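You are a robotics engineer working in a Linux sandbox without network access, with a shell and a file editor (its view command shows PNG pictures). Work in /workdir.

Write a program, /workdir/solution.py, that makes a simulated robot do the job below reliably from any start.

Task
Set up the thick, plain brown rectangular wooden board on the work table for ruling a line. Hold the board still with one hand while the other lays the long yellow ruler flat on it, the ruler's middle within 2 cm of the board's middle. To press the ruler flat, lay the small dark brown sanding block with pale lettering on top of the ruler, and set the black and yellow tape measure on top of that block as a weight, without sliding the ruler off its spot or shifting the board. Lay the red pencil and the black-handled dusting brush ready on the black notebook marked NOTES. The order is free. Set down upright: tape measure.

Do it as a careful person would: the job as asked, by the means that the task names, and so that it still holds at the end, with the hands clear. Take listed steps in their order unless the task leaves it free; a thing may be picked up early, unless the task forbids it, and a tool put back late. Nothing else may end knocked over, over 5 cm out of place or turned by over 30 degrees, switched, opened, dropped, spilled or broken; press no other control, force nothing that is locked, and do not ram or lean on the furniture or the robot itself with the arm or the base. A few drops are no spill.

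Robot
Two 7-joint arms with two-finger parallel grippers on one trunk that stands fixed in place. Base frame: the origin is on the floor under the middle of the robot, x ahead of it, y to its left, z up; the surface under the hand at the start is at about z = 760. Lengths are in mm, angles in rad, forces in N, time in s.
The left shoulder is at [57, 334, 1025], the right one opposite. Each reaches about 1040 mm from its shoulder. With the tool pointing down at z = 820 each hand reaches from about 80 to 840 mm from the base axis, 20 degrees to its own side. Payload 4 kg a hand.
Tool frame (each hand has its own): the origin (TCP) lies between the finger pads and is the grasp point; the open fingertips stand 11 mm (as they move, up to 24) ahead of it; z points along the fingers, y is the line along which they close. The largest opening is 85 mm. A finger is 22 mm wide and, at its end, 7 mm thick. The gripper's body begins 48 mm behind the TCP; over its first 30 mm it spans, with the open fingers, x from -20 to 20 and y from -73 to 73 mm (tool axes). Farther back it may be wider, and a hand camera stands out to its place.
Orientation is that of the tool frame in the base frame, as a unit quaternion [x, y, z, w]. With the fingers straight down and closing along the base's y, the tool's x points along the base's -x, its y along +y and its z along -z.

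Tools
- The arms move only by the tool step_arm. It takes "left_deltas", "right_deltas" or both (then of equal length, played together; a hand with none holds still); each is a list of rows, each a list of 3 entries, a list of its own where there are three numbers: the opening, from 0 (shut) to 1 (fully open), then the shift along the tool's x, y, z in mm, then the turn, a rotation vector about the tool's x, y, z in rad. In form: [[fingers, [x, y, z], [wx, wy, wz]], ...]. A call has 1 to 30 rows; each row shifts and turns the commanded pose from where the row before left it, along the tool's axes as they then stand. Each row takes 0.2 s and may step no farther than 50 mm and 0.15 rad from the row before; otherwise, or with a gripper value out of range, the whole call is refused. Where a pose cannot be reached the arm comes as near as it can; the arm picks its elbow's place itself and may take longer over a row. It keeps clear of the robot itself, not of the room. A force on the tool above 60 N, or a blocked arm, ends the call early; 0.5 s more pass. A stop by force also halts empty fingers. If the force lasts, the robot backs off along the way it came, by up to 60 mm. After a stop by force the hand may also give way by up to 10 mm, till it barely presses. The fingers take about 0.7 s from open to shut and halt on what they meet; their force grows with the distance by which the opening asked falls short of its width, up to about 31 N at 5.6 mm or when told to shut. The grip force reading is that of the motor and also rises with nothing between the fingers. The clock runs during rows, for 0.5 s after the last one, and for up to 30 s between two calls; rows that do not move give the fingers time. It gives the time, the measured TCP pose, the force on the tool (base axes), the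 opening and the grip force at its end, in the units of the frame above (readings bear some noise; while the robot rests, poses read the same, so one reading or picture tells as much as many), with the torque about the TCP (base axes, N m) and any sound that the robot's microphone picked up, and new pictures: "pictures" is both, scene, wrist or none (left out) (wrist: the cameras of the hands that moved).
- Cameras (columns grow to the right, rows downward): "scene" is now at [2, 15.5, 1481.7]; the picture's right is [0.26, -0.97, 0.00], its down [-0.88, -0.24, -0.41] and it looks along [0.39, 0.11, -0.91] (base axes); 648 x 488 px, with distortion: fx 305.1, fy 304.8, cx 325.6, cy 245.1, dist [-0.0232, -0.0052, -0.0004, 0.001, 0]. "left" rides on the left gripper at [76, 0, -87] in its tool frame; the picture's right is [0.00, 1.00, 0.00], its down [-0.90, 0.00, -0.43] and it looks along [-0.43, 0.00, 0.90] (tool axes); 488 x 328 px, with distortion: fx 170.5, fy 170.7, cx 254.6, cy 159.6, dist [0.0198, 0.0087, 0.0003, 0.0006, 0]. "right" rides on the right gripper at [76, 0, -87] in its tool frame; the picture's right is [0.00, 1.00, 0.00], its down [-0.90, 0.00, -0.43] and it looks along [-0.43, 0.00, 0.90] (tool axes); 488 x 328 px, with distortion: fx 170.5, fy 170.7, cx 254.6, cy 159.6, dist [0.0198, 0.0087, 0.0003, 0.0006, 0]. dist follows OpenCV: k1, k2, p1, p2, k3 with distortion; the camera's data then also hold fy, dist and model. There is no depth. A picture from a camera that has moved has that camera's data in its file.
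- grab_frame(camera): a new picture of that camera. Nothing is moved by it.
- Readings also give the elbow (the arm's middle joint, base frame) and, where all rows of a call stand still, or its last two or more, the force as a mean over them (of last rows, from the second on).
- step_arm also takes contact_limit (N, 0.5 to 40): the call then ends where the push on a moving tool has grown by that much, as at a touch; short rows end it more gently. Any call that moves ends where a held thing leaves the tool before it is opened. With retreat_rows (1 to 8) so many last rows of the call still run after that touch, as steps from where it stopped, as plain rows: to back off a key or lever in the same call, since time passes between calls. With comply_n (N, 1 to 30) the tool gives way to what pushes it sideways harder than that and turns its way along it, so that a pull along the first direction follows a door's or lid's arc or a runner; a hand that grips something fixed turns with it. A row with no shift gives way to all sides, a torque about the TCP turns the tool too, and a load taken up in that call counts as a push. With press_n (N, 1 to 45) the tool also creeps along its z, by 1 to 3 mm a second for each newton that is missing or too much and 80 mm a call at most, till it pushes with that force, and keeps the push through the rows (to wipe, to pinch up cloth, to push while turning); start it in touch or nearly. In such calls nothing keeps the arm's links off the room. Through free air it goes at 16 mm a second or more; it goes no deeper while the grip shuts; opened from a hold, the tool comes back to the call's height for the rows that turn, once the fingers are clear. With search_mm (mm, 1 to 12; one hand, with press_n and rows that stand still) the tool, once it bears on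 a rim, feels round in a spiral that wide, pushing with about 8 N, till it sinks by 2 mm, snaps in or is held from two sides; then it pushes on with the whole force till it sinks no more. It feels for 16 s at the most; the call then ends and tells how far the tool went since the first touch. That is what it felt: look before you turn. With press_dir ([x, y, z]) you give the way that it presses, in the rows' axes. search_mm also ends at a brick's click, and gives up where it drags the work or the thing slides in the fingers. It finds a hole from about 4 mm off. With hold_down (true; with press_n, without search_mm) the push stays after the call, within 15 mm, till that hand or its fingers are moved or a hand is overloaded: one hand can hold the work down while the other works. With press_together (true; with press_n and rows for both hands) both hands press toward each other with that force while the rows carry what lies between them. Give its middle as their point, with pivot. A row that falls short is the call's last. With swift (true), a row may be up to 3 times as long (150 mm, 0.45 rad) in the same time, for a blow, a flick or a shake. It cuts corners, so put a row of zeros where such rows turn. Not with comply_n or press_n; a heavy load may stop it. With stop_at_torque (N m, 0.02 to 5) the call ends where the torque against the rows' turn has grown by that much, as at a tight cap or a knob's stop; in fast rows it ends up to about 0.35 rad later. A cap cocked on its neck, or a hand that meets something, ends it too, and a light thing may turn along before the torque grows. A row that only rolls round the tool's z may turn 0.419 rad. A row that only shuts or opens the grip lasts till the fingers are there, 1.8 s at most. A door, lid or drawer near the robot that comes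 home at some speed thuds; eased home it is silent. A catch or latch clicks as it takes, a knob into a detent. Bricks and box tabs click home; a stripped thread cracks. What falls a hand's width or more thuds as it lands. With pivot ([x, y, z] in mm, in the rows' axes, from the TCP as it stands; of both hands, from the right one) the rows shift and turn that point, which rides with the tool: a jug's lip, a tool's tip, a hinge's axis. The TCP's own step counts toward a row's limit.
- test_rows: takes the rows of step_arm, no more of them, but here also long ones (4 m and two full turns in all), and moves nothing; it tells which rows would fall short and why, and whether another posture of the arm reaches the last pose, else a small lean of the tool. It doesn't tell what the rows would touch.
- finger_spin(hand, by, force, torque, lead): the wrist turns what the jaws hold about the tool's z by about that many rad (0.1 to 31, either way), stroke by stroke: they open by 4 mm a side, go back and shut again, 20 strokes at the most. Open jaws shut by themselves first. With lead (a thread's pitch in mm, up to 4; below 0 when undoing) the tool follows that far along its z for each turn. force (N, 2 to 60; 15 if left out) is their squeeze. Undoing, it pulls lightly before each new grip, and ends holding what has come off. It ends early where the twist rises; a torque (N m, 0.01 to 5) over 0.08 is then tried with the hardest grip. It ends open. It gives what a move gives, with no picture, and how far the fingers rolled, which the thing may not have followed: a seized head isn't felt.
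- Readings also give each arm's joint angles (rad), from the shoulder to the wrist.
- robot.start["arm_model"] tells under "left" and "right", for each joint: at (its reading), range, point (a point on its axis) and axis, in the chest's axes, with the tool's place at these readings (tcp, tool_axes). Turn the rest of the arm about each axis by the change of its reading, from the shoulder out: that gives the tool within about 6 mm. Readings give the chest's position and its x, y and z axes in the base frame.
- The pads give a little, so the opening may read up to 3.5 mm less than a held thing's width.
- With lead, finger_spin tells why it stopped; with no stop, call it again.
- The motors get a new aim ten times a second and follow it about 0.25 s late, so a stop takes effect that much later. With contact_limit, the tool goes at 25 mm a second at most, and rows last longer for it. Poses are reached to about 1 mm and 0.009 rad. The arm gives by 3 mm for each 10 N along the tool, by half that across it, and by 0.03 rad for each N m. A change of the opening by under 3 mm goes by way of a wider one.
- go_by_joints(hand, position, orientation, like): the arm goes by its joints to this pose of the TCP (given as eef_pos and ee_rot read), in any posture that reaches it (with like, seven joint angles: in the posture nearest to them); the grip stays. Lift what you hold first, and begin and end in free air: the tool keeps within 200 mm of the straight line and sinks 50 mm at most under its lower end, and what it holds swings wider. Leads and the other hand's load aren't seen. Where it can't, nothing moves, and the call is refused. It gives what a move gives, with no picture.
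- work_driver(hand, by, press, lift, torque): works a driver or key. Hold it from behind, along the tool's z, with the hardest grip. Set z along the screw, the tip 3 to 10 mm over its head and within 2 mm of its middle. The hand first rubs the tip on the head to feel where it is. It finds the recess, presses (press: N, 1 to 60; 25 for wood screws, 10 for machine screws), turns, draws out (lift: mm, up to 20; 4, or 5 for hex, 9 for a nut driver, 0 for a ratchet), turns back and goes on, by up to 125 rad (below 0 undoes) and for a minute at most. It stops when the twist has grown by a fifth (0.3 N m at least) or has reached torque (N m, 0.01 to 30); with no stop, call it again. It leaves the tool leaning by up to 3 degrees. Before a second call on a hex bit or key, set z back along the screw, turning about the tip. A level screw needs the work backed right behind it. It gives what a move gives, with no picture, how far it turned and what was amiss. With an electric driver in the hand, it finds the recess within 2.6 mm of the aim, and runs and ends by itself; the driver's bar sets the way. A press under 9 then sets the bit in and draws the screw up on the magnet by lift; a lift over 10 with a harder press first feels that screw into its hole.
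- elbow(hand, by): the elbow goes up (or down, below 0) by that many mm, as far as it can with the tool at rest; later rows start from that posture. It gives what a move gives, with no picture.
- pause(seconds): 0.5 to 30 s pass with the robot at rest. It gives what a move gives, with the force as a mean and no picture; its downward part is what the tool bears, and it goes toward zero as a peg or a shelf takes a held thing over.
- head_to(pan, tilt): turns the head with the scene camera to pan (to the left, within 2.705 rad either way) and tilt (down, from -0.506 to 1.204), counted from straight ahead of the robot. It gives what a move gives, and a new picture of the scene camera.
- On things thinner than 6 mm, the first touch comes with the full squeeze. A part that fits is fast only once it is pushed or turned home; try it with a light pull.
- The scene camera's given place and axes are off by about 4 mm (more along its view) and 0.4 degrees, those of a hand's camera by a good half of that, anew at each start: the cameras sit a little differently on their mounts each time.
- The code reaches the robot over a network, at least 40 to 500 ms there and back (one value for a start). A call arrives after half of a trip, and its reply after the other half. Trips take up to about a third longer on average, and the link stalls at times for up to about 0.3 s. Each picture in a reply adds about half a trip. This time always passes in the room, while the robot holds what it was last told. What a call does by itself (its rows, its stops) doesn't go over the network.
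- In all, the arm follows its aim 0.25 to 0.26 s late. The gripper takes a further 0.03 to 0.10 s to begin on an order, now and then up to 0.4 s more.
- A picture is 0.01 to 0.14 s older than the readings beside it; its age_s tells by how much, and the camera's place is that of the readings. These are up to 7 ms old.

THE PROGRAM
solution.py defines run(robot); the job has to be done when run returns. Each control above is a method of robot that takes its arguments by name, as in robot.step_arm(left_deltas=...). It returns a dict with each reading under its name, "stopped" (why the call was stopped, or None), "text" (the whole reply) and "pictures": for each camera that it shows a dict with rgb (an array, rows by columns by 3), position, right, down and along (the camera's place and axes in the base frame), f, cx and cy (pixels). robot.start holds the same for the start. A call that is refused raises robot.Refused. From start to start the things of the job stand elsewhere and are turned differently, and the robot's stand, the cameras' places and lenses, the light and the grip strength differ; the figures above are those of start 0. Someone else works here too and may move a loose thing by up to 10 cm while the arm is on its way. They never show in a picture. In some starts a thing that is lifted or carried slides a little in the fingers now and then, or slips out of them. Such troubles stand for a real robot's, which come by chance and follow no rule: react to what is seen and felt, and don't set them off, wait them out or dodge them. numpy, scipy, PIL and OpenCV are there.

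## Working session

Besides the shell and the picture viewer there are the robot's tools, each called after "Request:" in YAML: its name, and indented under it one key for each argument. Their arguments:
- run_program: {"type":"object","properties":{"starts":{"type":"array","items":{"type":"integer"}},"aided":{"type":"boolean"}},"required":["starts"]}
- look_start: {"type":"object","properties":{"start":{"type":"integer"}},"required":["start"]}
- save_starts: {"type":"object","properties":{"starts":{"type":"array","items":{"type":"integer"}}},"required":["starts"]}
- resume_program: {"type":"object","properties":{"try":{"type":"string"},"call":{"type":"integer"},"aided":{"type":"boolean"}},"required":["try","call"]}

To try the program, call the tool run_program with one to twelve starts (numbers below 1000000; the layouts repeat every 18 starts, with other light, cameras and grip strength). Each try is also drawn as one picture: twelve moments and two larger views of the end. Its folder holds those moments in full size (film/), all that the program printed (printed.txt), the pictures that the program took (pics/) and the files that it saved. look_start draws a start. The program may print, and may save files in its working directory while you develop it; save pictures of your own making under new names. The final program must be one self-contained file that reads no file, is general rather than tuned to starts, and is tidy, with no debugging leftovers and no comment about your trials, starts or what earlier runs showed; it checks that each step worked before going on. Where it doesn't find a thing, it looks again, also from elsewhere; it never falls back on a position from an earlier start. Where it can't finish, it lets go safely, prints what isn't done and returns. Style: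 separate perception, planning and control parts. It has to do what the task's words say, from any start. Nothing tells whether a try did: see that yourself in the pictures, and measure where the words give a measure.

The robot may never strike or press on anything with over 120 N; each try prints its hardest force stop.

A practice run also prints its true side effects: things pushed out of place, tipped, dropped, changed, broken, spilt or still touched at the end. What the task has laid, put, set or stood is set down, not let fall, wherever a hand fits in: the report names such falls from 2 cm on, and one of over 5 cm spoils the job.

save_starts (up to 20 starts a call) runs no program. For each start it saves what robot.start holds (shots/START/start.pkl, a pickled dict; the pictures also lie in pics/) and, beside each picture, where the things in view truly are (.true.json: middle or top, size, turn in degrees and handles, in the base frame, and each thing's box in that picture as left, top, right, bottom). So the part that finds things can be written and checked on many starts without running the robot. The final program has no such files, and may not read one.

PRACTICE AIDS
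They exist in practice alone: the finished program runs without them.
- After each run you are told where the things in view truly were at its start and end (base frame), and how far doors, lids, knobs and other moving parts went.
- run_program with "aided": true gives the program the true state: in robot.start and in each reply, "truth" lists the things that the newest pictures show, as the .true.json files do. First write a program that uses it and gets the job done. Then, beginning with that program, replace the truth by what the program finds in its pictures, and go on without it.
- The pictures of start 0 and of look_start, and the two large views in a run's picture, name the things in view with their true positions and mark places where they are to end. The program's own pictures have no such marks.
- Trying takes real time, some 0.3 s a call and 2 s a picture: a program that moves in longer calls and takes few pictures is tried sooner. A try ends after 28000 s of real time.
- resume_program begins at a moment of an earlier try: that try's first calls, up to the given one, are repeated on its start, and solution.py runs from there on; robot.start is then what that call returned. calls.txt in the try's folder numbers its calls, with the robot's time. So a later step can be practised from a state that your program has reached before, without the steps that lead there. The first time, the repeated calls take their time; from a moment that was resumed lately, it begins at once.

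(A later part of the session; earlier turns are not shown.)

```bash
cd /workdir && cat src/p5_job.py
```

```text
# ======================================================================================
# The job: look, take, carry, set down, check, and try again after a setback
# ======================================================================================

HEAD_POSES = ((0.15, 0.95), (-0.4, 1.0), (0.7, 1.0), (0.1, 1.2))    # pan and tilt
GOOD_FIT, POOR_FIT = 0.76, 0.62     # of a sighting: what is believed at first, and at last
HOLDING_FORCE, DRAGGING_FORCE = 10.0, 5.0
MOST_TRIES = 25                     # for each thing


class Setback(Exception):
    """A step did not work out; the job goes on from what is found afterwards."""


class Blocked(Setback):
    """A hand did not get where it should, which speaks against trying the same plan again."""


def require(condition, complaint, setback=Setback):
    if not condition:
        raise setback(complaint)


class Job:
    def __init__(self, robot):
        self.robot, self.rig, self.scene = robot, Rig(robot), Scene()
        self.planner = None
        self.grasp = None           # of the thing that is in a hand
        self.holder = None          # the hand that presses on the board
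        self.doubted = []           # things whose spots need a close look
        self.postures = {}          # each arm's joint angles at rest
        self.tries = Counter()      # for each thing
        self.misgrips = Counter()   # for each thing, in a row
        self.misses = Counter()     # for each thing, the close looks that did not show it well

    # Looking

    def view(self, camera):
        view = self.rig.view(camera)
        self.scene.terrain.clear_up(view, self.scene.spots.values())
        return view

    def convincing(self, sighting):
        """Whether to believe a sighting; the bar sinks each time that the thing was not found."""
        bar = max(GOOD_FIT - 0.035 * self.misses[sighting.spot.thing], POOR_FIT)
        return sighting.seen > 0.45 and sighting.fit > bar

    def update(self, view, *things):
        """Updates the spots of the things that a view shows well, and gives those things."""
        found = []
        for thing in things:
            sighting = self.scene.in_any_form(view, thing)
            if self.convincing(sighting):
                self.scene.settle(sighting.spot)
                found.append(sighting.spot.thing)
            else:
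                self.misses[sighting.spot.thing] += 1
        return found

    def survey(self):
        """Finds all things with the head's camera, from another side if some are not in view."""
        self.rest(*HANDS)
        best, views = {}, []
        for pose in HEAD_POSES:
            self.rig.turn_head(*pose)
            views.append(self.rig.view("scene"))
            for thing in THINGS:
                if thing not in best or best[thing].score < POOR_FIT:
                    sightings = [self.scene.anywhere(views[-1], thing), best.get(thing)]
                    best[thing] = max(filter(None, sightings), key=lambda sighting: sighting.score)
                    self.scene.spots[thing] = best[thing].spot
            if min(sighting.score for sighting in best.values()) >= POOR_FIT:
                break
        self.scene.terrain = Terrain(views[0], self.scene.spots.values())
        self.planner = Planner(self.rig.arms, self.scene.spots, self.scene.terrain)

    def inspect(self, thing):
        """Looks from close by at a thing and what lies on it. Tells whether it is there."""
        spot = self.scene.spots[thing]
        for hand, aim in self.planner.viewpoints(spot, self.rig.aims):
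            self.rest(OTHER[hand])
            if self.rig.can_follow(hand, self.rig.arms[hand].route(self.rig.aims[hand], aim)):
                self.travel(hand, aim)
                return thing in self.update(self.view(hand), thing, *self.scene.riders(thing))
        return False

    def find(self, thing):
        """Finds a thing whose spot is in doubt: where it was, or else wherever the head sees it."""
        for pose in (None, *HEAD_POSES):
            if pose:
                self.scene.refuted.append(self.scene.spots[thing])
                self.rest(*HANDS)
                self.rig.turn_head(*pose)
                self.scene.spots[thing] = self.scene.anywhere(self.view("scene"), thing).spot
            if self.inspect(thing) or thing not in self.scene.spots:    # it may be there in its other form
                self.doubted.remove(thing)
                return
        raise Setback(f"the {thing.name} is not to be found")

    def confirm(self, camera, spot, tolerance):
        """Requires a close look to show a thing near a spot, and gives where it is."""
        if spot.thing not in self.update(self.view(camera), spot.thing):
            self.doubted.append(spot.thing)
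            raise Setback(f"the {spot.thing.name} is not where it was")
        now = self.scene.spots[spot.thing]
        require(now.shift_from(spot) < tolerance, f"the {spot.thing.name} has moved")
        return now

    def confirm_destination(self, thing):
        """Requires that the pile under the loaded hand has stayed, as far as the cameras see past the load."""
        hand, before = self.grasp.hand, self.scene.spots[thing]
        close, held = self.view(hand), [self.grasp.spot(self.rig.measured(hand))]
        for camera in (hand, "scene"):
            sighting = self.scene.nearby(close if camera == hand else self.view(camera), thing, held)
            if sighting.seen > 0.25 and sighting.fit > GOOD_FIT:
                moved = sighting.spot.shift_from(before) > 30
                if moved or camera == hand:
                    self.scene.settle(sighting.spot)
                if moved:
                    self.doubted.append(thing)
                    raise Setback(f"the {thing.name} has moved")
                break
        if self.grasp.thing is TAPE and self.scene.unmoved(close, BLOCK, held).fit < POOR_FIT:
            self.grasp = replace(self.grasp, slid=45)       # as it would have to hang to push the block off
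            self.doubted += [BOARD, BLOCK]
            raise Blocked(f"the {BLOCK.name} has moved")

    def review(self):
        """Checks the finished work with the head's camera, and doubts what looks otherwise."""
        self.rest(*HANDS)
        self.rig.turn_head(*HEAD_POSES[0])
        view = self.view("scene")
        for thing, spot in self.scene.spots.items():
            sighting = self.scene.nearby(view, thing)
            if sighting.fit < POOR_FIT or sighting.spot.shift_from(spot) > 25:
                self.doubted.append(thing)

    # Moving an empty hand

    def travel(self, hand, aim):
        rig = self.rig
        rig.openings[hand] = FULL_OPENING
        arrived = rig.follow(hand, rig.arms[hand].route(rig.aims[hand], aim))
        require(arrived, f"the {hand} hand did not get through", Blocked)

    def rest(self, *hands):
        """Takes hands to their rest, and untwists an arm that has come into an odd posture."""
        rig = self.rig
        for hand in hands:
            aim = rig.arms[hand].rest_aim()
            if not rig.is_at(hand, aim):
                rig.openings[hand] = FULL_OPENING
                rig.follow(hand, rig.arms[hand].route(rig.aims[hand], aim))
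                usual = self.postures.setdefault(hand, rig.joints(hand))
                if rig.aims[hand][2] > aim[2] - 60 and np.abs(rig.joints(hand) - usual).max() > 2.3:
                    rig.change_posture(hand, aim, usual)

    def withdraw(self, hand):
        """Lifts a hand straight off whatever it is at."""
        rig = self.rig
        way = [shifted(rig.aims[hand], height * UP) for height in (10, 55)]
        if rig.aims[hand][2] < TABLE_Z + TRAVEL_HEIGHT:
            rig.follow(hand, [way[0], rig.arms[hand].within_reach(way[1])], CAREFUL)

    def touch(self, hand, aim, thing, leeway):
        """Sets the closed fingertips on a thing. Gives how far above the aim they met it, at most a leeway."""
        rig, arm, planned = self.rig, self.rig.arms[hand], self.scene.spots[thing]
        self.travel(hand, arm.plumb_overlook(aim[3], planned))
        aim = arm.unwound(carried_aim(aim, planned, self.confirm(hand, planned, 30)))
        rig.openings[hand] = 0
        way = [arm.within_reach(shifted(aim, height * UP)) for height in (80, 30 + leeway)]
        require(rig.follow(hand, way), f"the {thing.name} is out of reach", Blocked)
        height = rig.feel_down(hand, aim, leeway + 1, 8)
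        if height is None or abs(height) > leeway:
            self.doubted.append(thing)
            raise Blocked(f"the fingers did not meet the {thing.name}")
        return height

    # Holding the board

    def hold_board(self, hand, aim):
        self.holder = hand
        self.touch(hand, aim, BOARD, 5)
        self.rig.press_down(hand, HOLDING_FORCE)
        self.require_hold()

    def require_hold(self):
        require(self.rig.bearing(self.holder) > HOLDING_FORCE / 2, "the board is not held", Blocked)

    def release_board(self):
        """Lets go of the board, after the other hand has made room."""
        if self.holder:
            self.rest(OTHER[self.holder])
            self.withdraw(self.holder)
            self.holder = None

    # Taking a thing elsewhere

    def choose(self, thing):
        """The best transfer for a thing that the arms can follow: to its place, or else aside."""
        wanted = thing in GOES_ON and (GOES_ON[thing] not in GOES_ON or self.scene.in_place(GOES_ON[thing]))
        for transfer in self.planner.plans(thing, wanted):
            ways = self.planner.ways(transfer)
            for resting in (map(OTHER.get, ways), HANDS):       # from its rest an arm may get farther
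                self.rest(*resting)
                if all(self.rig.can_follow(hand, self.rig.arms[hand].route(self.rig.aims[hand], way[0]) + way)
                       for hand, way in ways.items()):
                    return transfer
        self.doubted.append(thing)
        raise Setback(f"there is no way to move the {thing.name}")

    def approach(self, grasp):
        """Brings the opened fingers just over a thing, looking twice on the way. Gives the grasp's aim."""
        rig, hand, thing = self.rig, grasp.hand, grasp.thing
        arm, style, spot = rig.arms[hand], STYLES[thing], self.scene.spots[thing]
        self.travel(hand, arm.overlook(grasp.aim(spot), spot))
        spot = self.confirm(hand, spot, 30)
        rig.openings[hand] = style.opening
        low = arm.within_reach(shifted(arm.unwound(grasp.aim(spot)), (thing.height - style.tips + 28) * UP))
        require(rig.follow(hand, [low]), f"the {thing.name} is out of reach", Blocked)
        closer = self.scene.nearby(self.view(hand), thing).spot
        if closer.shift_from(spot) > 12:
            self.doubted.append(thing)
            raise Setback(f"the {thing.name} has moved")
        self.scene.settle(closer)
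        return arm.unwound(grasp.aim(self.scene.spots[thing]))

    def take(self, grasp):
        """Grips a thing, after feeling with the fingertips for the ground beside it."""
        rig, hand, thing, style = self.rig, grasp.hand, grasp.thing, STYLES[grasp.thing]
        aim = self.approach(grasp)
        self.doubted.append(thing)
        self.misgrips[thing] += 1
        if thing is TAPE:
            require(rig.follow(hand, [aim], (5.0, 0.03), contact_limit=4), f"the fingers met the {thing.name}", Blocked)
        else:
            above = style.tips + grasp.tip_depth(style.width) - grasp.tip_depth(style.opening)
            touch = rig.feel_down(hand, shifted(aim, -above * UP), 5, 5)
            require(touch is None or touch < max(5, thing.height - 4), f"the fingers met the {thing.name}", Blocked)
            rig.play(hand, [shifted(rig.aims[hand], (above + (4 if touch is None else 0)) * UP)])
        width = rig.set_fingers(hand, 0)
        if not style.width - 5 < width < style.width + 4:
            rig.set_fingers(hand, style.opening)
            raise Blocked(f"the fingers did not close on the {thing.name}")
        self.grasp, self.misgrips[thing] = grasp, 0

    def require_grip(self):
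        """Notes where the held thing is, and opens the hand if it has slipped out."""
        grasp, style = self.grasp, STYLES[self.grasp.thing]
        spot = grasp.spot(self.rig.measured(grasp.hand))
        self.scene.spots[grasp.thing] = replace(spot, base=float(self.scene.level(grasp.thing, spot.xy)))
        if self.rig.width(grasp.hand) < style.width - 5:
            self.grasp = None
            self.rig.set_fingers(grasp.hand, style.opening)
            raise Setback(f"the {grasp.thing.name} slipped out of the fingers")

    def carry(self, target):
        rig, hand = self.rig, self.grasp.hand
        way = LowPath(self.planner, self.grasp, rig.aims[hand], target, rig.aims.get(self.holder)).waypoints()
        arrived = rig.follow(hand, way, STYLES[self.grasp.thing].pace)
        self.require_grip()
        require(arrived, f"the {hand} hand did not get through", Blocked)

    def set_down(self, target):
        """Lowers the held thing until it bears on what is under it, and lets go."""
        rig, grasp, style = self.rig, self.grasp, STYLES[self.grasp.thing]
        aim = shifted(rig.arms[grasp.hand].unwound(grasp.aim(target)), max(0, -style.tips) * UP)
        touch = rig.feel_down(grasp.hand, aim, 12, 8 + grasp.slid)
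        self.require_grip()
        if touch is None:
            self.doubted += [foundation(grasp.thing), GOES_ON.get(grasp.thing, grasp.thing)]
            raise Setback(f"nothing bears the {grasp.thing.name}")
        self.let_go()
        self.scene.spots[grasp.thing] = target

    def stand_up(self):
        """Swings the toppled tape measure in the hand onto its foot, and lets go."""
        rig, hand = self.rig, self.grasp.hand
        *swing, standing = rig.arms[hand].unwound(self.grasp.righting(self.scene.spots[TOPPLED]))
        require(rig.follow(hand, swing, CAREFUL), f"the {hand} hand did not get through", Blocked)
        rig.feel_down(hand, standing, 12, 10)
        self.let_go()

    def let_go(self):
        hand, style = self.grasp.hand, STYLES[self.grasp.thing]
        self.grasp = None
        self.rig.set_fingers(hand, min(style.opening, style.width + 16))
        self.withdraw(hand)

    def perform(self, transfer):
        """Carries out a transfer, and looks at how the thing and its pile lie afterwards."""
        grasp, arm = transfer.grasp, self.rig.arms[transfer.grasp.hand]
        base = self.scene.spots[foundation(grasp.thing)] if transfer.target.base > TABLE_Z else None
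        target = partial(self.scene.following, transfer.target, base)
        if transfer.hold is not None:
            self.hold_board(OTHER[grasp.hand], transfer.hold)
            self.travel(grasp.hand, arm.overlook(grasp.aim(target()), base))
            self.confirm(grasp.hand, self.scene.spots[BOARD], 20)
        self.take(grasp)
        if transfer.rights:
            self.stand_up()
            return
        self.carry(target())
        if self.holder:
            self.require_hold()
        elif base:
            self.confirm_destination(base.thing)
        self.set_down(target())
        self.travel(grasp.hand, arm.overlook(grasp.aim(target()), base or target()))
        pile = [base.thing, *self.scene.riders(base.thing)] if base else [grasp.thing]
        if grasp.thing in self.update(self.view(grasp.hand), *pile):
            self.doubted.remove(grasp.thing)

    def bring(self, thing):
        """Gets a thing to its place, or one step nearer to that."""
        transfer = self.choose(thing)
        try:
            self.perform(transfer)
        except Blocked:
            self.planner.failed.append(transfer)
            raise
        self.clear_hands()

    # Recovering

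    def cramped(self, thing):
        """Whether a flat thing on the table may lean on another, or leaves the fingers no room."""
        spot = self.scene.spots[thing]
        too_near = thing in (BLOCK, TOPPLED) and self.planner.crowding(spot, 25) > 0
        return thing is not TAPE and spot.base == TABLE_Z and (too_near or self.misgrips[thing] > 1)

    def drag(self, thing):
        """Draws a thing into the open with the closed fingertips."""
        hand, aim, shift = self.planner.drag(thing)
        self.misgrips[thing] = 0
        self.rest(OTHER[hand])
        raised = self.touch(hand, aim, thing, BOARD.height)
        self.doubted.append(thing)
        self.rig.press_down(hand, DRAGGING_FORCE, shift - raised * UP)
        self.withdraw(hand)

    def put_aside(self):
        """Sets the held thing down on the bare table, or failing that right where it is."""
        grasp, rig = self.grasp, self.rig
        try:
            here = grasp.spot(rig.measured(grasp.hand))
            options = self.planner.place_options(grasp, here, self.planner.parking(grasp.thing, here.xy))
            require(options, f"there is no room for the {grasp.thing.name}")
            self.carry(options[0][1])
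            self.set_down(options[0][1])
        except (Setback, self.robot.Refused):
            if self.grasp:
                depth = rig.measured(grasp.hand)[2] - TABLE_Z
                rig.follow(grasp.hand, [shifted(rig.aims[grasp.hand], -depth * UP)], (3.0, 0.03), contact_limit=3)
                self.let_go()

    def clear_hands(self):
        """Leaves both hands empty and off the work."""
        if self.grasp:
            self.put_aside()
        for hand in HANDS:
            if hand != self.holder:
                self.withdraw(hand)
        self.release_board()

    # The whole

    def next_step(self):
        """The next thing that needs attention and what to do with it, or None."""
        for thing in self.doubted:
            if self.tries[thing] < MOST_TRIES:
                return thing, self.find
        for thing in (TOPPLED, *GOES_ON):
            below = GOES_ON.get(thing)
            ready = thing in self.scene.spots and (below not in GOES_ON or self.scene.in_place(below))
            if ready and not self.scene.in_place(thing):
                top = [thing, *self.scene.riders(thing)][-1]
                if self.tries[top] < MOST_TRIES and not {top, below} & set(self.doubted):
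                    return top, self.drag if self.cramped(top) else self.bring
        return None

    def work(self):
        """Takes step after step until nothing is left that can be done."""
        while step := self.next_step():
            thing, action = step
            try:
                self.tries[thing] += action != self.find
                action(thing)
            except (Setback, self.robot.Refused) as setback:
                print(f"Setback: {setback}.")
                self.tries[thing] += 3 * (action == self.find)
                self.clear_hands()
            self.doubted = [thing for thing in dict.fromkeys(self.doubted) if thing in self.scene.spots]

    def run(self):
        self.survey()
        for _ in range(3):
            self.work()
            self.review()
            if not self.doubted:
                break
        self.work()
        self.rest(*HANDS)
        undone = [thing for thing in GOES_ON if thing in self.doubted or not self.scene.in_place(thing)]
        for thing in undone:
            print(f"Not done: the {thing.name} is not seen to lie on the {GOES_ON[thing].name}.")
        if not undone:
            print("Done.")


def run(robot):
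    Job(robot).run()
```

```bash
cd /workdir && cat src/p1_model.py src/p4_control.py
```

```text
"""Sets up a board for ruling a line, and lays a pencil and a brush on a notebook.

The parts are: the model of things and robot, perception, planning, control, and the job
that ties them together. Lengths are in mm, angles in rad, places in the base frame.
"""
from collections import Counter
from contextlib import suppress
from dataclasses import dataclass, field, replace
from functools import partial
from itertools import product

import cv2
import numpy as np
from scipy.ndimage import gaussian_filter1d
from scipy.sparse import csr_matrix
from scipy.sparse.csgraph import dijkstra
from scipy.spatial.transform import Rotation

# ======================================================================================
# Model: the things of the job and the robot's body
# ======================================================================================

TABLE_Z = 760.0
TRAVEL_HEIGHT = 150.0           # of empty fingers above the table; clears the tallest things on it
HANDS = ("left", "right")
SIDE = {"left": 1.0, "right": -1.0}
OTHER = {"left": "right", "right": "left"}
FULL_OPENING = 85.0
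HAND_LENGTH = 310.0             # from the wrist's centre to the TCP
UP = np.array([0.0, 0.0, 1.0])


@dataclass(frozen=True)
class Thing:
    """A thing of the job, with the size of the box around it."""
    name: str
    length: float
    width: float
    height: float
    period: float = np.pi       # the turn after which it looks the same


BOARD = Thing("board", 200, 120, 30)
NOTEBOOK = Thing("notebook", 210, 155, 13)
RULER = Thing("ruler", 312, 34, 3)
BLOCK = Thing("sanding block", 110, 60, 13)
TAPE = Thing("tape measure", 72, 32, 67, 2 * np.pi)
PENCIL = Thing("pencil", 172, 8, 8)
BRUSH = Thing("dusting brush", 155, 22, 24, 2 * np.pi)
THINGS = (BOARD, NOTEBOOK, RULER, BLOCK, TAPE, PENCIL, BRUSH)
TOPPLED = Thing("toppled tape measure", 68, 72, 32, 2 * np.pi)      # its length runs from its foot to its top
OTHER_FORM = {TAPE: TOPPLED, TOPPLED: TAPE}
GOES_ON = {PENCIL: NOTEBOOK, BRUSH: NOTEBOOK, RULER: BOARD, BLOCK: RULER, TAPE: BLOCK}   # in working order


def foundation(thing):
    """The thing at the bottom of the pile to which a thing belongs."""
    return foundation(GOES_ON[thing]) if thing in GOES_ON else thing


def direction(angle):
    """The level unit vector (or vectors) at this angle from the base's x."""
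    return np.stack([np.cos(angle), np.sin(angle)], -1)


def wrap(angle, period=2 * np.pi):
    return (angle + period / 2) % period - period / 2


@dataclass(frozen=True, eq=False)
class Spot:
    """Where a thing lies: its middle, the way of its length, the height of its underside."""
    thing: Thing
    xy: np.ndarray
    yaw: float
    base: float = TABLE_Z

    @property
    def top(self):
        return self.base + self.thing.height

    @property
    def axes(self):
        return direction(np.array([self.yaw, self.yaw + np.pi / 2]))

    def to_base(self, local):
        return self.xy + np.asarray(local, float) @ self.axes

    def to_local(self, xy):
        return (np.asarray(xy, float) - self.xy) @ self.axes.T

    def outline(self, step=None):
        """The corners of the footprint or, with a step, points all round it."""
        half = np.array([self.thing.length, self.thing.width]) / 2
        corners = half * np.array([[1, 1], [-1, 1], [-1, -1], [1, -1]])
        if step:
            corners = np.vstack([np.linspace(a, b, int(np.linalg.norm(b - a) / step) + 2)
                                 for a, b in zip(corners, np.roll(corners, -1, 0))])
        return self.to_base(corners)

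    def corners(self, margin=0.0):
        """The eight corners of the box around the thing, widened by a margin."""
        half = np.array([self.thing.length, self.thing.width]) / 2 + margin
        return np.array([[*self.to_base(half * signs), z] for *signs, z
                         in product((-1, 1), (-1, 1), (self.base, self.top))])

    def level_distance(self, xy):
        """How far points lie outside the footprint (negative inside)."""
        over = np.abs(self.to_local(xy)) - np.array([self.thing.length, self.thing.width]) / 2
        return np.linalg.norm(np.maximum(over, 0), axis=-1) + np.minimum(over.max(-1), 0)

    def distance(self, points):
        """How far points in space lie from the thing, which counts as solid down to the table."""
        level, above = self.level_distance(points[..., :2]), points[..., 2] - self.top
        return (np.hypot(np.maximum(level, 0), np.maximum(above, 0))
                + np.minimum(np.maximum(level, above), 0))

    def carried(self, before, after):
        """This spot, taken along by a thing that went from one spot to another."""
        return replace(self, xy=after.to_base(before.to_local(self.xy)), yaw=self.yaw + after.yaw - before.yaw,
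                       base=self.base + after.base - before.base)

    def shift_from(self, other):
        """The most that a point on the thing's axis lies away from its place at another spot."""
        turn = abs(wrap(self.yaw - other.yaw, self.thing.period))
        return np.linalg.norm(self.xy - other.xy) + turn * min(self.thing.length / 2, 60)


# An aim is a pose of a hand: x, y, z of the TCP, heading, tilt, roll. With no tilt and roll
# the fingers point down and the tool's -x points along the heading. A tilt turns the tool
# about the line along which the fingers close; below zero it lifts the camera's side.

def tool_axes(aim):
    """The tool's rotation matrix at an aim, or the matrices at an array of aims."""
    aim = np.asarray(aim, float)
    angles = (aim[..., [3, 5, 4]] * [1, 1, -1]).reshape(-1, 3)
    matrices = Rotation.from_euler("ZXY", angles).as_matrix() * [-1, 1, -1]
    return matrices.reshape(aim.shape[:-1] + (3, 3))


def shifted(aim, shift):
    return np.asarray(aim, float) + np.concatenate([shift, np.zeros(3)])


def carried_aim(aim, before, after):
    """An aim, taken along by a thing that went from one spot to another."""
    return np.array([*after.to_base(before.to_local(aim[:2])), aim[2], aim[3] + after.yaw - before.yaw, *aim[4:]])


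def tip_length(opening):
    """How far the fingertips stand ahead of the TCP at an opening."""
    return np.interp(opening, [0, 12, 25, 38, 51, 68, 85], [24.2, 24.3, 24, 22.9, 20.6, 16.6, 10.9])


def hand_spheres(opening):
    """The hand as spheres (x, y, z, radius) in the tool frame; the first twelve are the pads."""
    tip, half = tip_length(opening), opening / 2
    pairs = list(product((-1, 1), repeat=2))
    spheres = [(7 * i, j * (half + r), tip - back, r)
               for back, r in ((4, 4), (17, 5), (30, 6)) for i, j in pairs]
    spheres += [(7 * i, j * (half + 16), tip - 46, 14) for i, j in pairs]
    spheres += [(5 * i, j * (half / 2 + 40), -72, 15) for i, j in pairs]
    spheres += [(0, 0, -68, 24), (0, 0, -112, 40), (0, 0, -160, 41),         # palm
                (82, 0, -98, 23), (-45, 0, -100, 22),                        # camera, back box
                (60, -25, -152, 26), (60, 25, -152, 26),                     # sensor bar
                (0, 0, -210, 44), (0, 0, -260, 48), (0, 0, -HAND_LENGTH, 55)]
    return np.array(spheres, float)


def with_radii(centres, radii):
    return np.concatenate([centres, np.broadcast_to(radii, centres.shape[:-1])[..., None]], -1)


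def place_spheres(aim, spheres):
    """Tool-frame spheres in the base frame, at an aim or at each of an array of aims."""
    aim = np.asarray(aim, float)
    return with_radii(aim[..., None, :3] + spheres[:, :3] @ np.swapaxes(tool_axes(aim), -1, -2), spheres[:, 3])


def sphere_gaps(sets, others):
    """The least gap between each of some sets of spheres and one set of others."""
    sets, gaps = np.float32(sets), np.inf
    x, y, z, radii = np.ascontiguousarray(np.moveaxis(sets, -1, 0))
    for other in np.float32(others):
        apart = np.sqrt((x - other[0]) ** 2 + (y - other[1]) ** 2 + (z - other[2]) ** 2)
        gaps = np.minimum(gaps, apart - other[3])
    return (gaps - radii).min(-1)


class Arm:
    """What one arm can reach, judged by the wrist's place relative to the shoulder."""
    NEAREST, FARTHEST = 256.0, 721.0
    TWIST_LIMIT = 2.55          # of the last joint, with room for the elbow's own choice
    ELBOW_RISE, LINK_RADIUS = 400.0, 62.0

    def __init__(self, hand, start):
        self.hand, self.side = hand, SIDE[hand]
        points = np.array(start["arm_model"][hand]["point"], float)
        chest, axes = np.array(start["chest position"]), np.array(start["chest axes"])
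        self.shoulder = chest + np.array([*points[0, :2], points[1, 2]]) @ axes

    def to_wrist(self, aim):
        aim = np.asarray(aim, float)
        return aim[..., :3] - HAND_LENGTH * tool_axes(aim)[..., 2] - self.shoulder

    def azimuth(self, aim):
        wrist = self.to_wrist(aim)
        return np.arctan2(wrist[..., 1], wrist[..., 0])

    def twist(self, aim):
        """About the angle of the last joint at an aim, with the elbow up."""
        return wrap(np.pi - self.side * (np.asarray(aim)[..., 3] - self.azimuth(aim)))

    def unwound(self, aim, twist=0.0):
        """The same pose, with the full turns in its heading that put the last joint near twist."""
        aim = np.array(aim, float)
        wanted = self.azimuth(aim) + self.side * (np.pi - twist)
        aim[..., 3] = wanted + wrap(aim[..., 3] - wanted)
        return aim

    def within_reach(self, aim):
        """The aim, moved level if it is out of reach or would stand the upper arm on end."""
        wrist = self.to_wrist(aim)
        radius = np.linalg.norm(wrist[:2])
        least = self.NEAREST + 0.25 * max(0, wrist[2] - 100)
        most = np.sqrt(self.FARTHEST ** 2 - wrist[2] ** 2)
        return shifted(aim, [*(wrist[:2] * (np.clip(radius, least, most) / radius - 1)), 0])

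    def overlook(self, aim, spot):
        """An aim above another from which the hand's camera sees a spot and its surroundings."""
        z = tool_axes(aim)[:, 2]
        rise = max(TABLE_Z + TRAVEL_HEIGHT - spot.base, 120, 0.6 * spot.thing.length)
        return self.within_reach(shifted(aim, z * rise / z[2]))

    def plumb_overlook(self, heading, spot):
        """The like, straight over the spot's middle."""
        return self.overlook([*spot.xy, spot.top + 20, heading, 0, 0], spot)

    def rest_aim(self):
        """Where the hand waits, clear of the work and of the head's view of it."""
        azimuth = self.side * 1.0
        return self.unwound([*(self.shoulder[:2] + 400 * direction(azimuth)), TABLE_Z + 290, azimuth + np.pi, 0, 0])

    def route(self, start, goal):
        """Waypoints for the empty hand: up over all things, across and down, all within reach."""
        goal = self.unwound(goal)
        ends = [shifted(aim, max(0, TABLE_Z + TRAVEL_HEIGHT + 24 - aim[2]) * UP) for aim in (start, goal)]
        return [self.within_reach(aim) for aim in np.linspace(*ends, 9)] + [goal]

    def spheres(self, aim, in_hand):
        """The given tool-frame spheres at an aim, and the links as if they ran level at the elbow's height."""
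        links = self.shoulder + np.linspace(0, 1, 9)[:, None] * self.to_wrist(aim)[..., None, :] * [1, 1, 0]
        links = with_radii(links + self.ELBOW_RISE * UP, self.LINK_RADIUS)
        return np.concatenate([place_spheres(aim, in_hand), links], -2)

    def swing_strain(self, spot):
        """A cost for leaning far to both ends of a thing, which only goes well across the arm at a middle reach."""
        x, y = spot.xy - self.shoulder[:2]
        return ((np.hypot(x, y) - 540) / 60) ** 2 + ((abs(wrap(spot.yaw - np.arctan2(y, x))) - 1.75) / 0.25) ** 2

    def strain(self, aim):
        """A cost for being near the arm's limits; infinite beyond them."""
        stretch, twist = np.linalg.norm(self.to_wrist(aim), axis=-1), np.abs(self.twist(aim))
        room = np.minimum(stretch - self.NEAREST, self.FARTHEST - stretch)
        cost = np.maximum(0, 1 - room / 25) * 0.4 + 0.1 * twist + np.maximum(0, twist - 1.9)
        return np.where((room < 0) | (twist > self.TWIST_LIMIT), np.inf, cost)


def body_spheres(reading, arms):
    """Both arms with their hands as spheres (x, y, z, radius) in the base frame."""
    spheres = []
    for hand, arm in arms.items():
        axes = Rotation.from_quat(reading[f"{hand}_ee_rot"]).as_matrix()
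        own = hand_spheres(reading[f"{hand}_width"])
        pivots = np.array([(14 * i, 16 * j, -66, 9) for i, j in product((-1, 1), repeat=2)])
        knuckles = np.linspace(own[8:12] + [0, 0, -16, 2], pivots, 5).reshape(-1, 4)
        own = np.vstack([own, (own[:16] + own[4:20]) / 2, knuckles])
        own[:, :3] = reading[f"{hand}_eef_pos"] + own[:, :3] @ axes.T
        wrist, elbow = reading[f"{hand}_eef_pos"] - HAND_LENGTH * axes[:, 2], reading[f"{hand}_elbow"]
        joints = [wrist, elbow, arm.shoulder, arm.shoulder - 300 * UP]
        links = np.vstack([np.linspace(a, b, 9) for a, b in zip(joints, joints[1:])])
        spheres += [own + [0, 0, 0, 2], with_radii(links, arm.LINK_RADIUS)]
    return np.vstack(spheres)


# ======================================================================================
# Control: moving the hands, feeling for contact, taking pictures
# ======================================================================================

MOST_ROWS = 30


class Rig:
    """The robot's controls, with the latest readings and what each hand was last told."""

    def __init__(self, robot):
        self.robot, self.reading = robot, robot.start
        self.arms = {hand: Arm(hand, robot.start) for hand in HANDS}
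        self.aims = {hand: self.measured(hand) for hand in HANDS}
        self.openings = {hand: FULL_OPENING for hand in HANDS}

    def call(self, control, **arguments):
        reply = getattr(self.robot, control)(**arguments)
        self.reading = {**self.reading, **reply}
        return reply

    def joints(self, hand):
        return np.array(self.reading[f"{hand}_joint angles"])

    def measured(self, hand):
        axes = Rotation.from_quat(self.reading[f"{hand}_ee_rot"]).as_matrix()
        heading, roll, tilt = Rotation.from_matrix(axes * [-1, 1, -1]).as_euler("ZXY")
        return self.arms[hand].unwound([*self.reading[f"{hand}_eef_pos"], heading, -tilt, roll], self.joints(hand)[6])

    def is_at(self, hand, aim, tolerance=15.0):
        measured = self.measured(hand)
        turn = Rotation.from_matrix(tool_axes(measured).T @ tool_axes(aim)).magnitude()
        return max(np.linalg.norm(measured[:3] - aim[:3]), 200 * turn) < tolerance

    def width(self, hand):
        return self.reading[f"{hand}_width"]

    def rows(self, hand, aims):
        """The rows that take the commanded pose through these aims."""
        aims = np.array([self.aims[hand], *aims])
        axes = tool_axes(aims)
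        grip = float(np.clip(self.openings[hand] / FULL_OPENING, 0, 1))
        return [[grip, (axes[i].T @ (aims[i + 1, :3] - aims[i, :3])).tolist(),
                 Rotation.from_matrix(axes[i].T @ axes[i + 1]).as_rotvec().tolist()]
                for i in range(len(aims) - 1)]

    def steps(self, hand, waypoints, pace):
        """Aims along the waypoints, one for each row, that start and end gently."""
        points = np.array([self.aims[hand], *waypoints])
        legs = np.diff(points, axis=0)
        lengths = np.maximum(np.linalg.norm(legs[:, :3], axis=1) / pace[0], np.abs(legs[:, 3:]).sum(1) / pace[1])
        marks = np.append(0, np.cumsum(lengths + 1e-9))
        speeds = np.ones(int(np.ceil(marks[-1])) + (marks[-1] > 1))
        speeds[[0, -1]] = 0.5 if len(speeds) > 1 else 1
        at = np.cumsum(speeds) / speeds.sum() * marks[-1]
        return list(np.column_stack([np.interp(at, marks, column) for column in points.T]))

    def can_follow(self, hand, waypoints):
        """Whether the arm gets through these waypoints from where it is."""
        aims = self.steps(hand, waypoints, FAST)
        aims = aims[::-1][::len(aims) // MOST_ROWS + 1][::-1]
        try:
            reply = self.robot.test_rows(**{f"{hand}_deltas": self.rows(hand, aims)})
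        except self.robot.Refused:
            return False
        return f"{hand} hand would fall short" not in reply

    def step(self, hand, aims, **options):
        """One call with a row for each aim. Tells whether the hand got to the last one."""
        reply = self.call("step_arm", **{f"{hand}_deltas": self.rows(hand, aims)}, **options)
        self.aims[hand] = np.array(aims[-1])
        cut_short = reply["stopped"] or any(key.startswith(f"{hand} hand out of reach") for key in reply)
        for either in HANDS:
            if (cut_short and either == hand) or not self.is_at(either, self.aims[either], 6.0):
                self.aims[either] = self.measured(either)
        return not reply["stopped"] and self.is_at(hand, aims[-1])

    def play(self, hand, aims, **options):
        return all(self.step(hand, part, **options) for part in np.array_split(aims, -(-len(aims) // MOST_ROWS)))

    def follow(self, hand, waypoints, pace=FAST, **options):
        return self.play(hand, self.steps(hand, waypoints, pace), **options)

    def change_posture(self, hand, aim, joints):
        """Goes to an aim high in free air by the joints, if it can, in the posture nearest to the given one."""
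        with suppress(self.robot.Refused):
            self.call("go_by_joints", hand=hand, position=aim[:3].tolist(), like=list(joints),
                      orientation=Rotation.from_matrix(tool_axes(aim)).as_quat().tolist())
        self.aims[hand] = self.measured(hand)

    def trimmed(self, hand, aim):
        """The aim to command so that the hand, as it now deviates, gets to this one."""
        most = np.array([6, 6, 6, 0.03, 0.03, 0.03])
        return aim + np.clip(self.aims[hand] - self.measured(hand), -most, most)

    def feel_down(self, hand, aim, margin, depth):
        """Goes to a margin above an aim, and creeps down to a depth below it, until the hand touches.

        Gives how far above the aim it stopped, or None if it met nothing."""
        near = shifted(aim, margin * UP)
        if self.follow(hand, [near], (5.0, 0.03), contact_limit=5):
            near = self.trimmed(hand, near)
            if self.play(hand, [shifted(near, -down * UP) for down in np.arange(margin + depth)], contact_limit=3):
                return None
        return self.measured(hand)[2] - aim[2]

    def set_fingers(self, hand, opening):
        self.openings[hand] = opening
        self.step(hand, [self.aims[hand]])
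        return self.width(hand)

    def press_down(self, hand, force, shift=(0, 0, 0)):
        """Presses straight down while it makes a shift, and keeps pressing until the hand is moved."""
        aim = self.aims[hand]
        aims = [aim] * 8 + (list(np.linspace(aim, shifted(aim, shift), 15)) if np.any(shift) else [])
        self.step(hand, aims, press_n=force, press_dir=(tool_axes(aim).T @ -UP).tolist(), hold_down=True)
        self.aims[hand] = self.measured(hand)

    def bearing(self, hand):
        """The force with which a hand presses down."""
        return self.reading[f"{hand}_contact_force"][2]

    def turn_head(self, pan, tilt):
        self.call("head_to", pan=pan, tilt=tilt)

    def view(self, camera):
        picture = self.call("grab_frame", camera=camera)["pictures"][camera]
        return View(picture, body_spheres(self.reading, self.arms))
```

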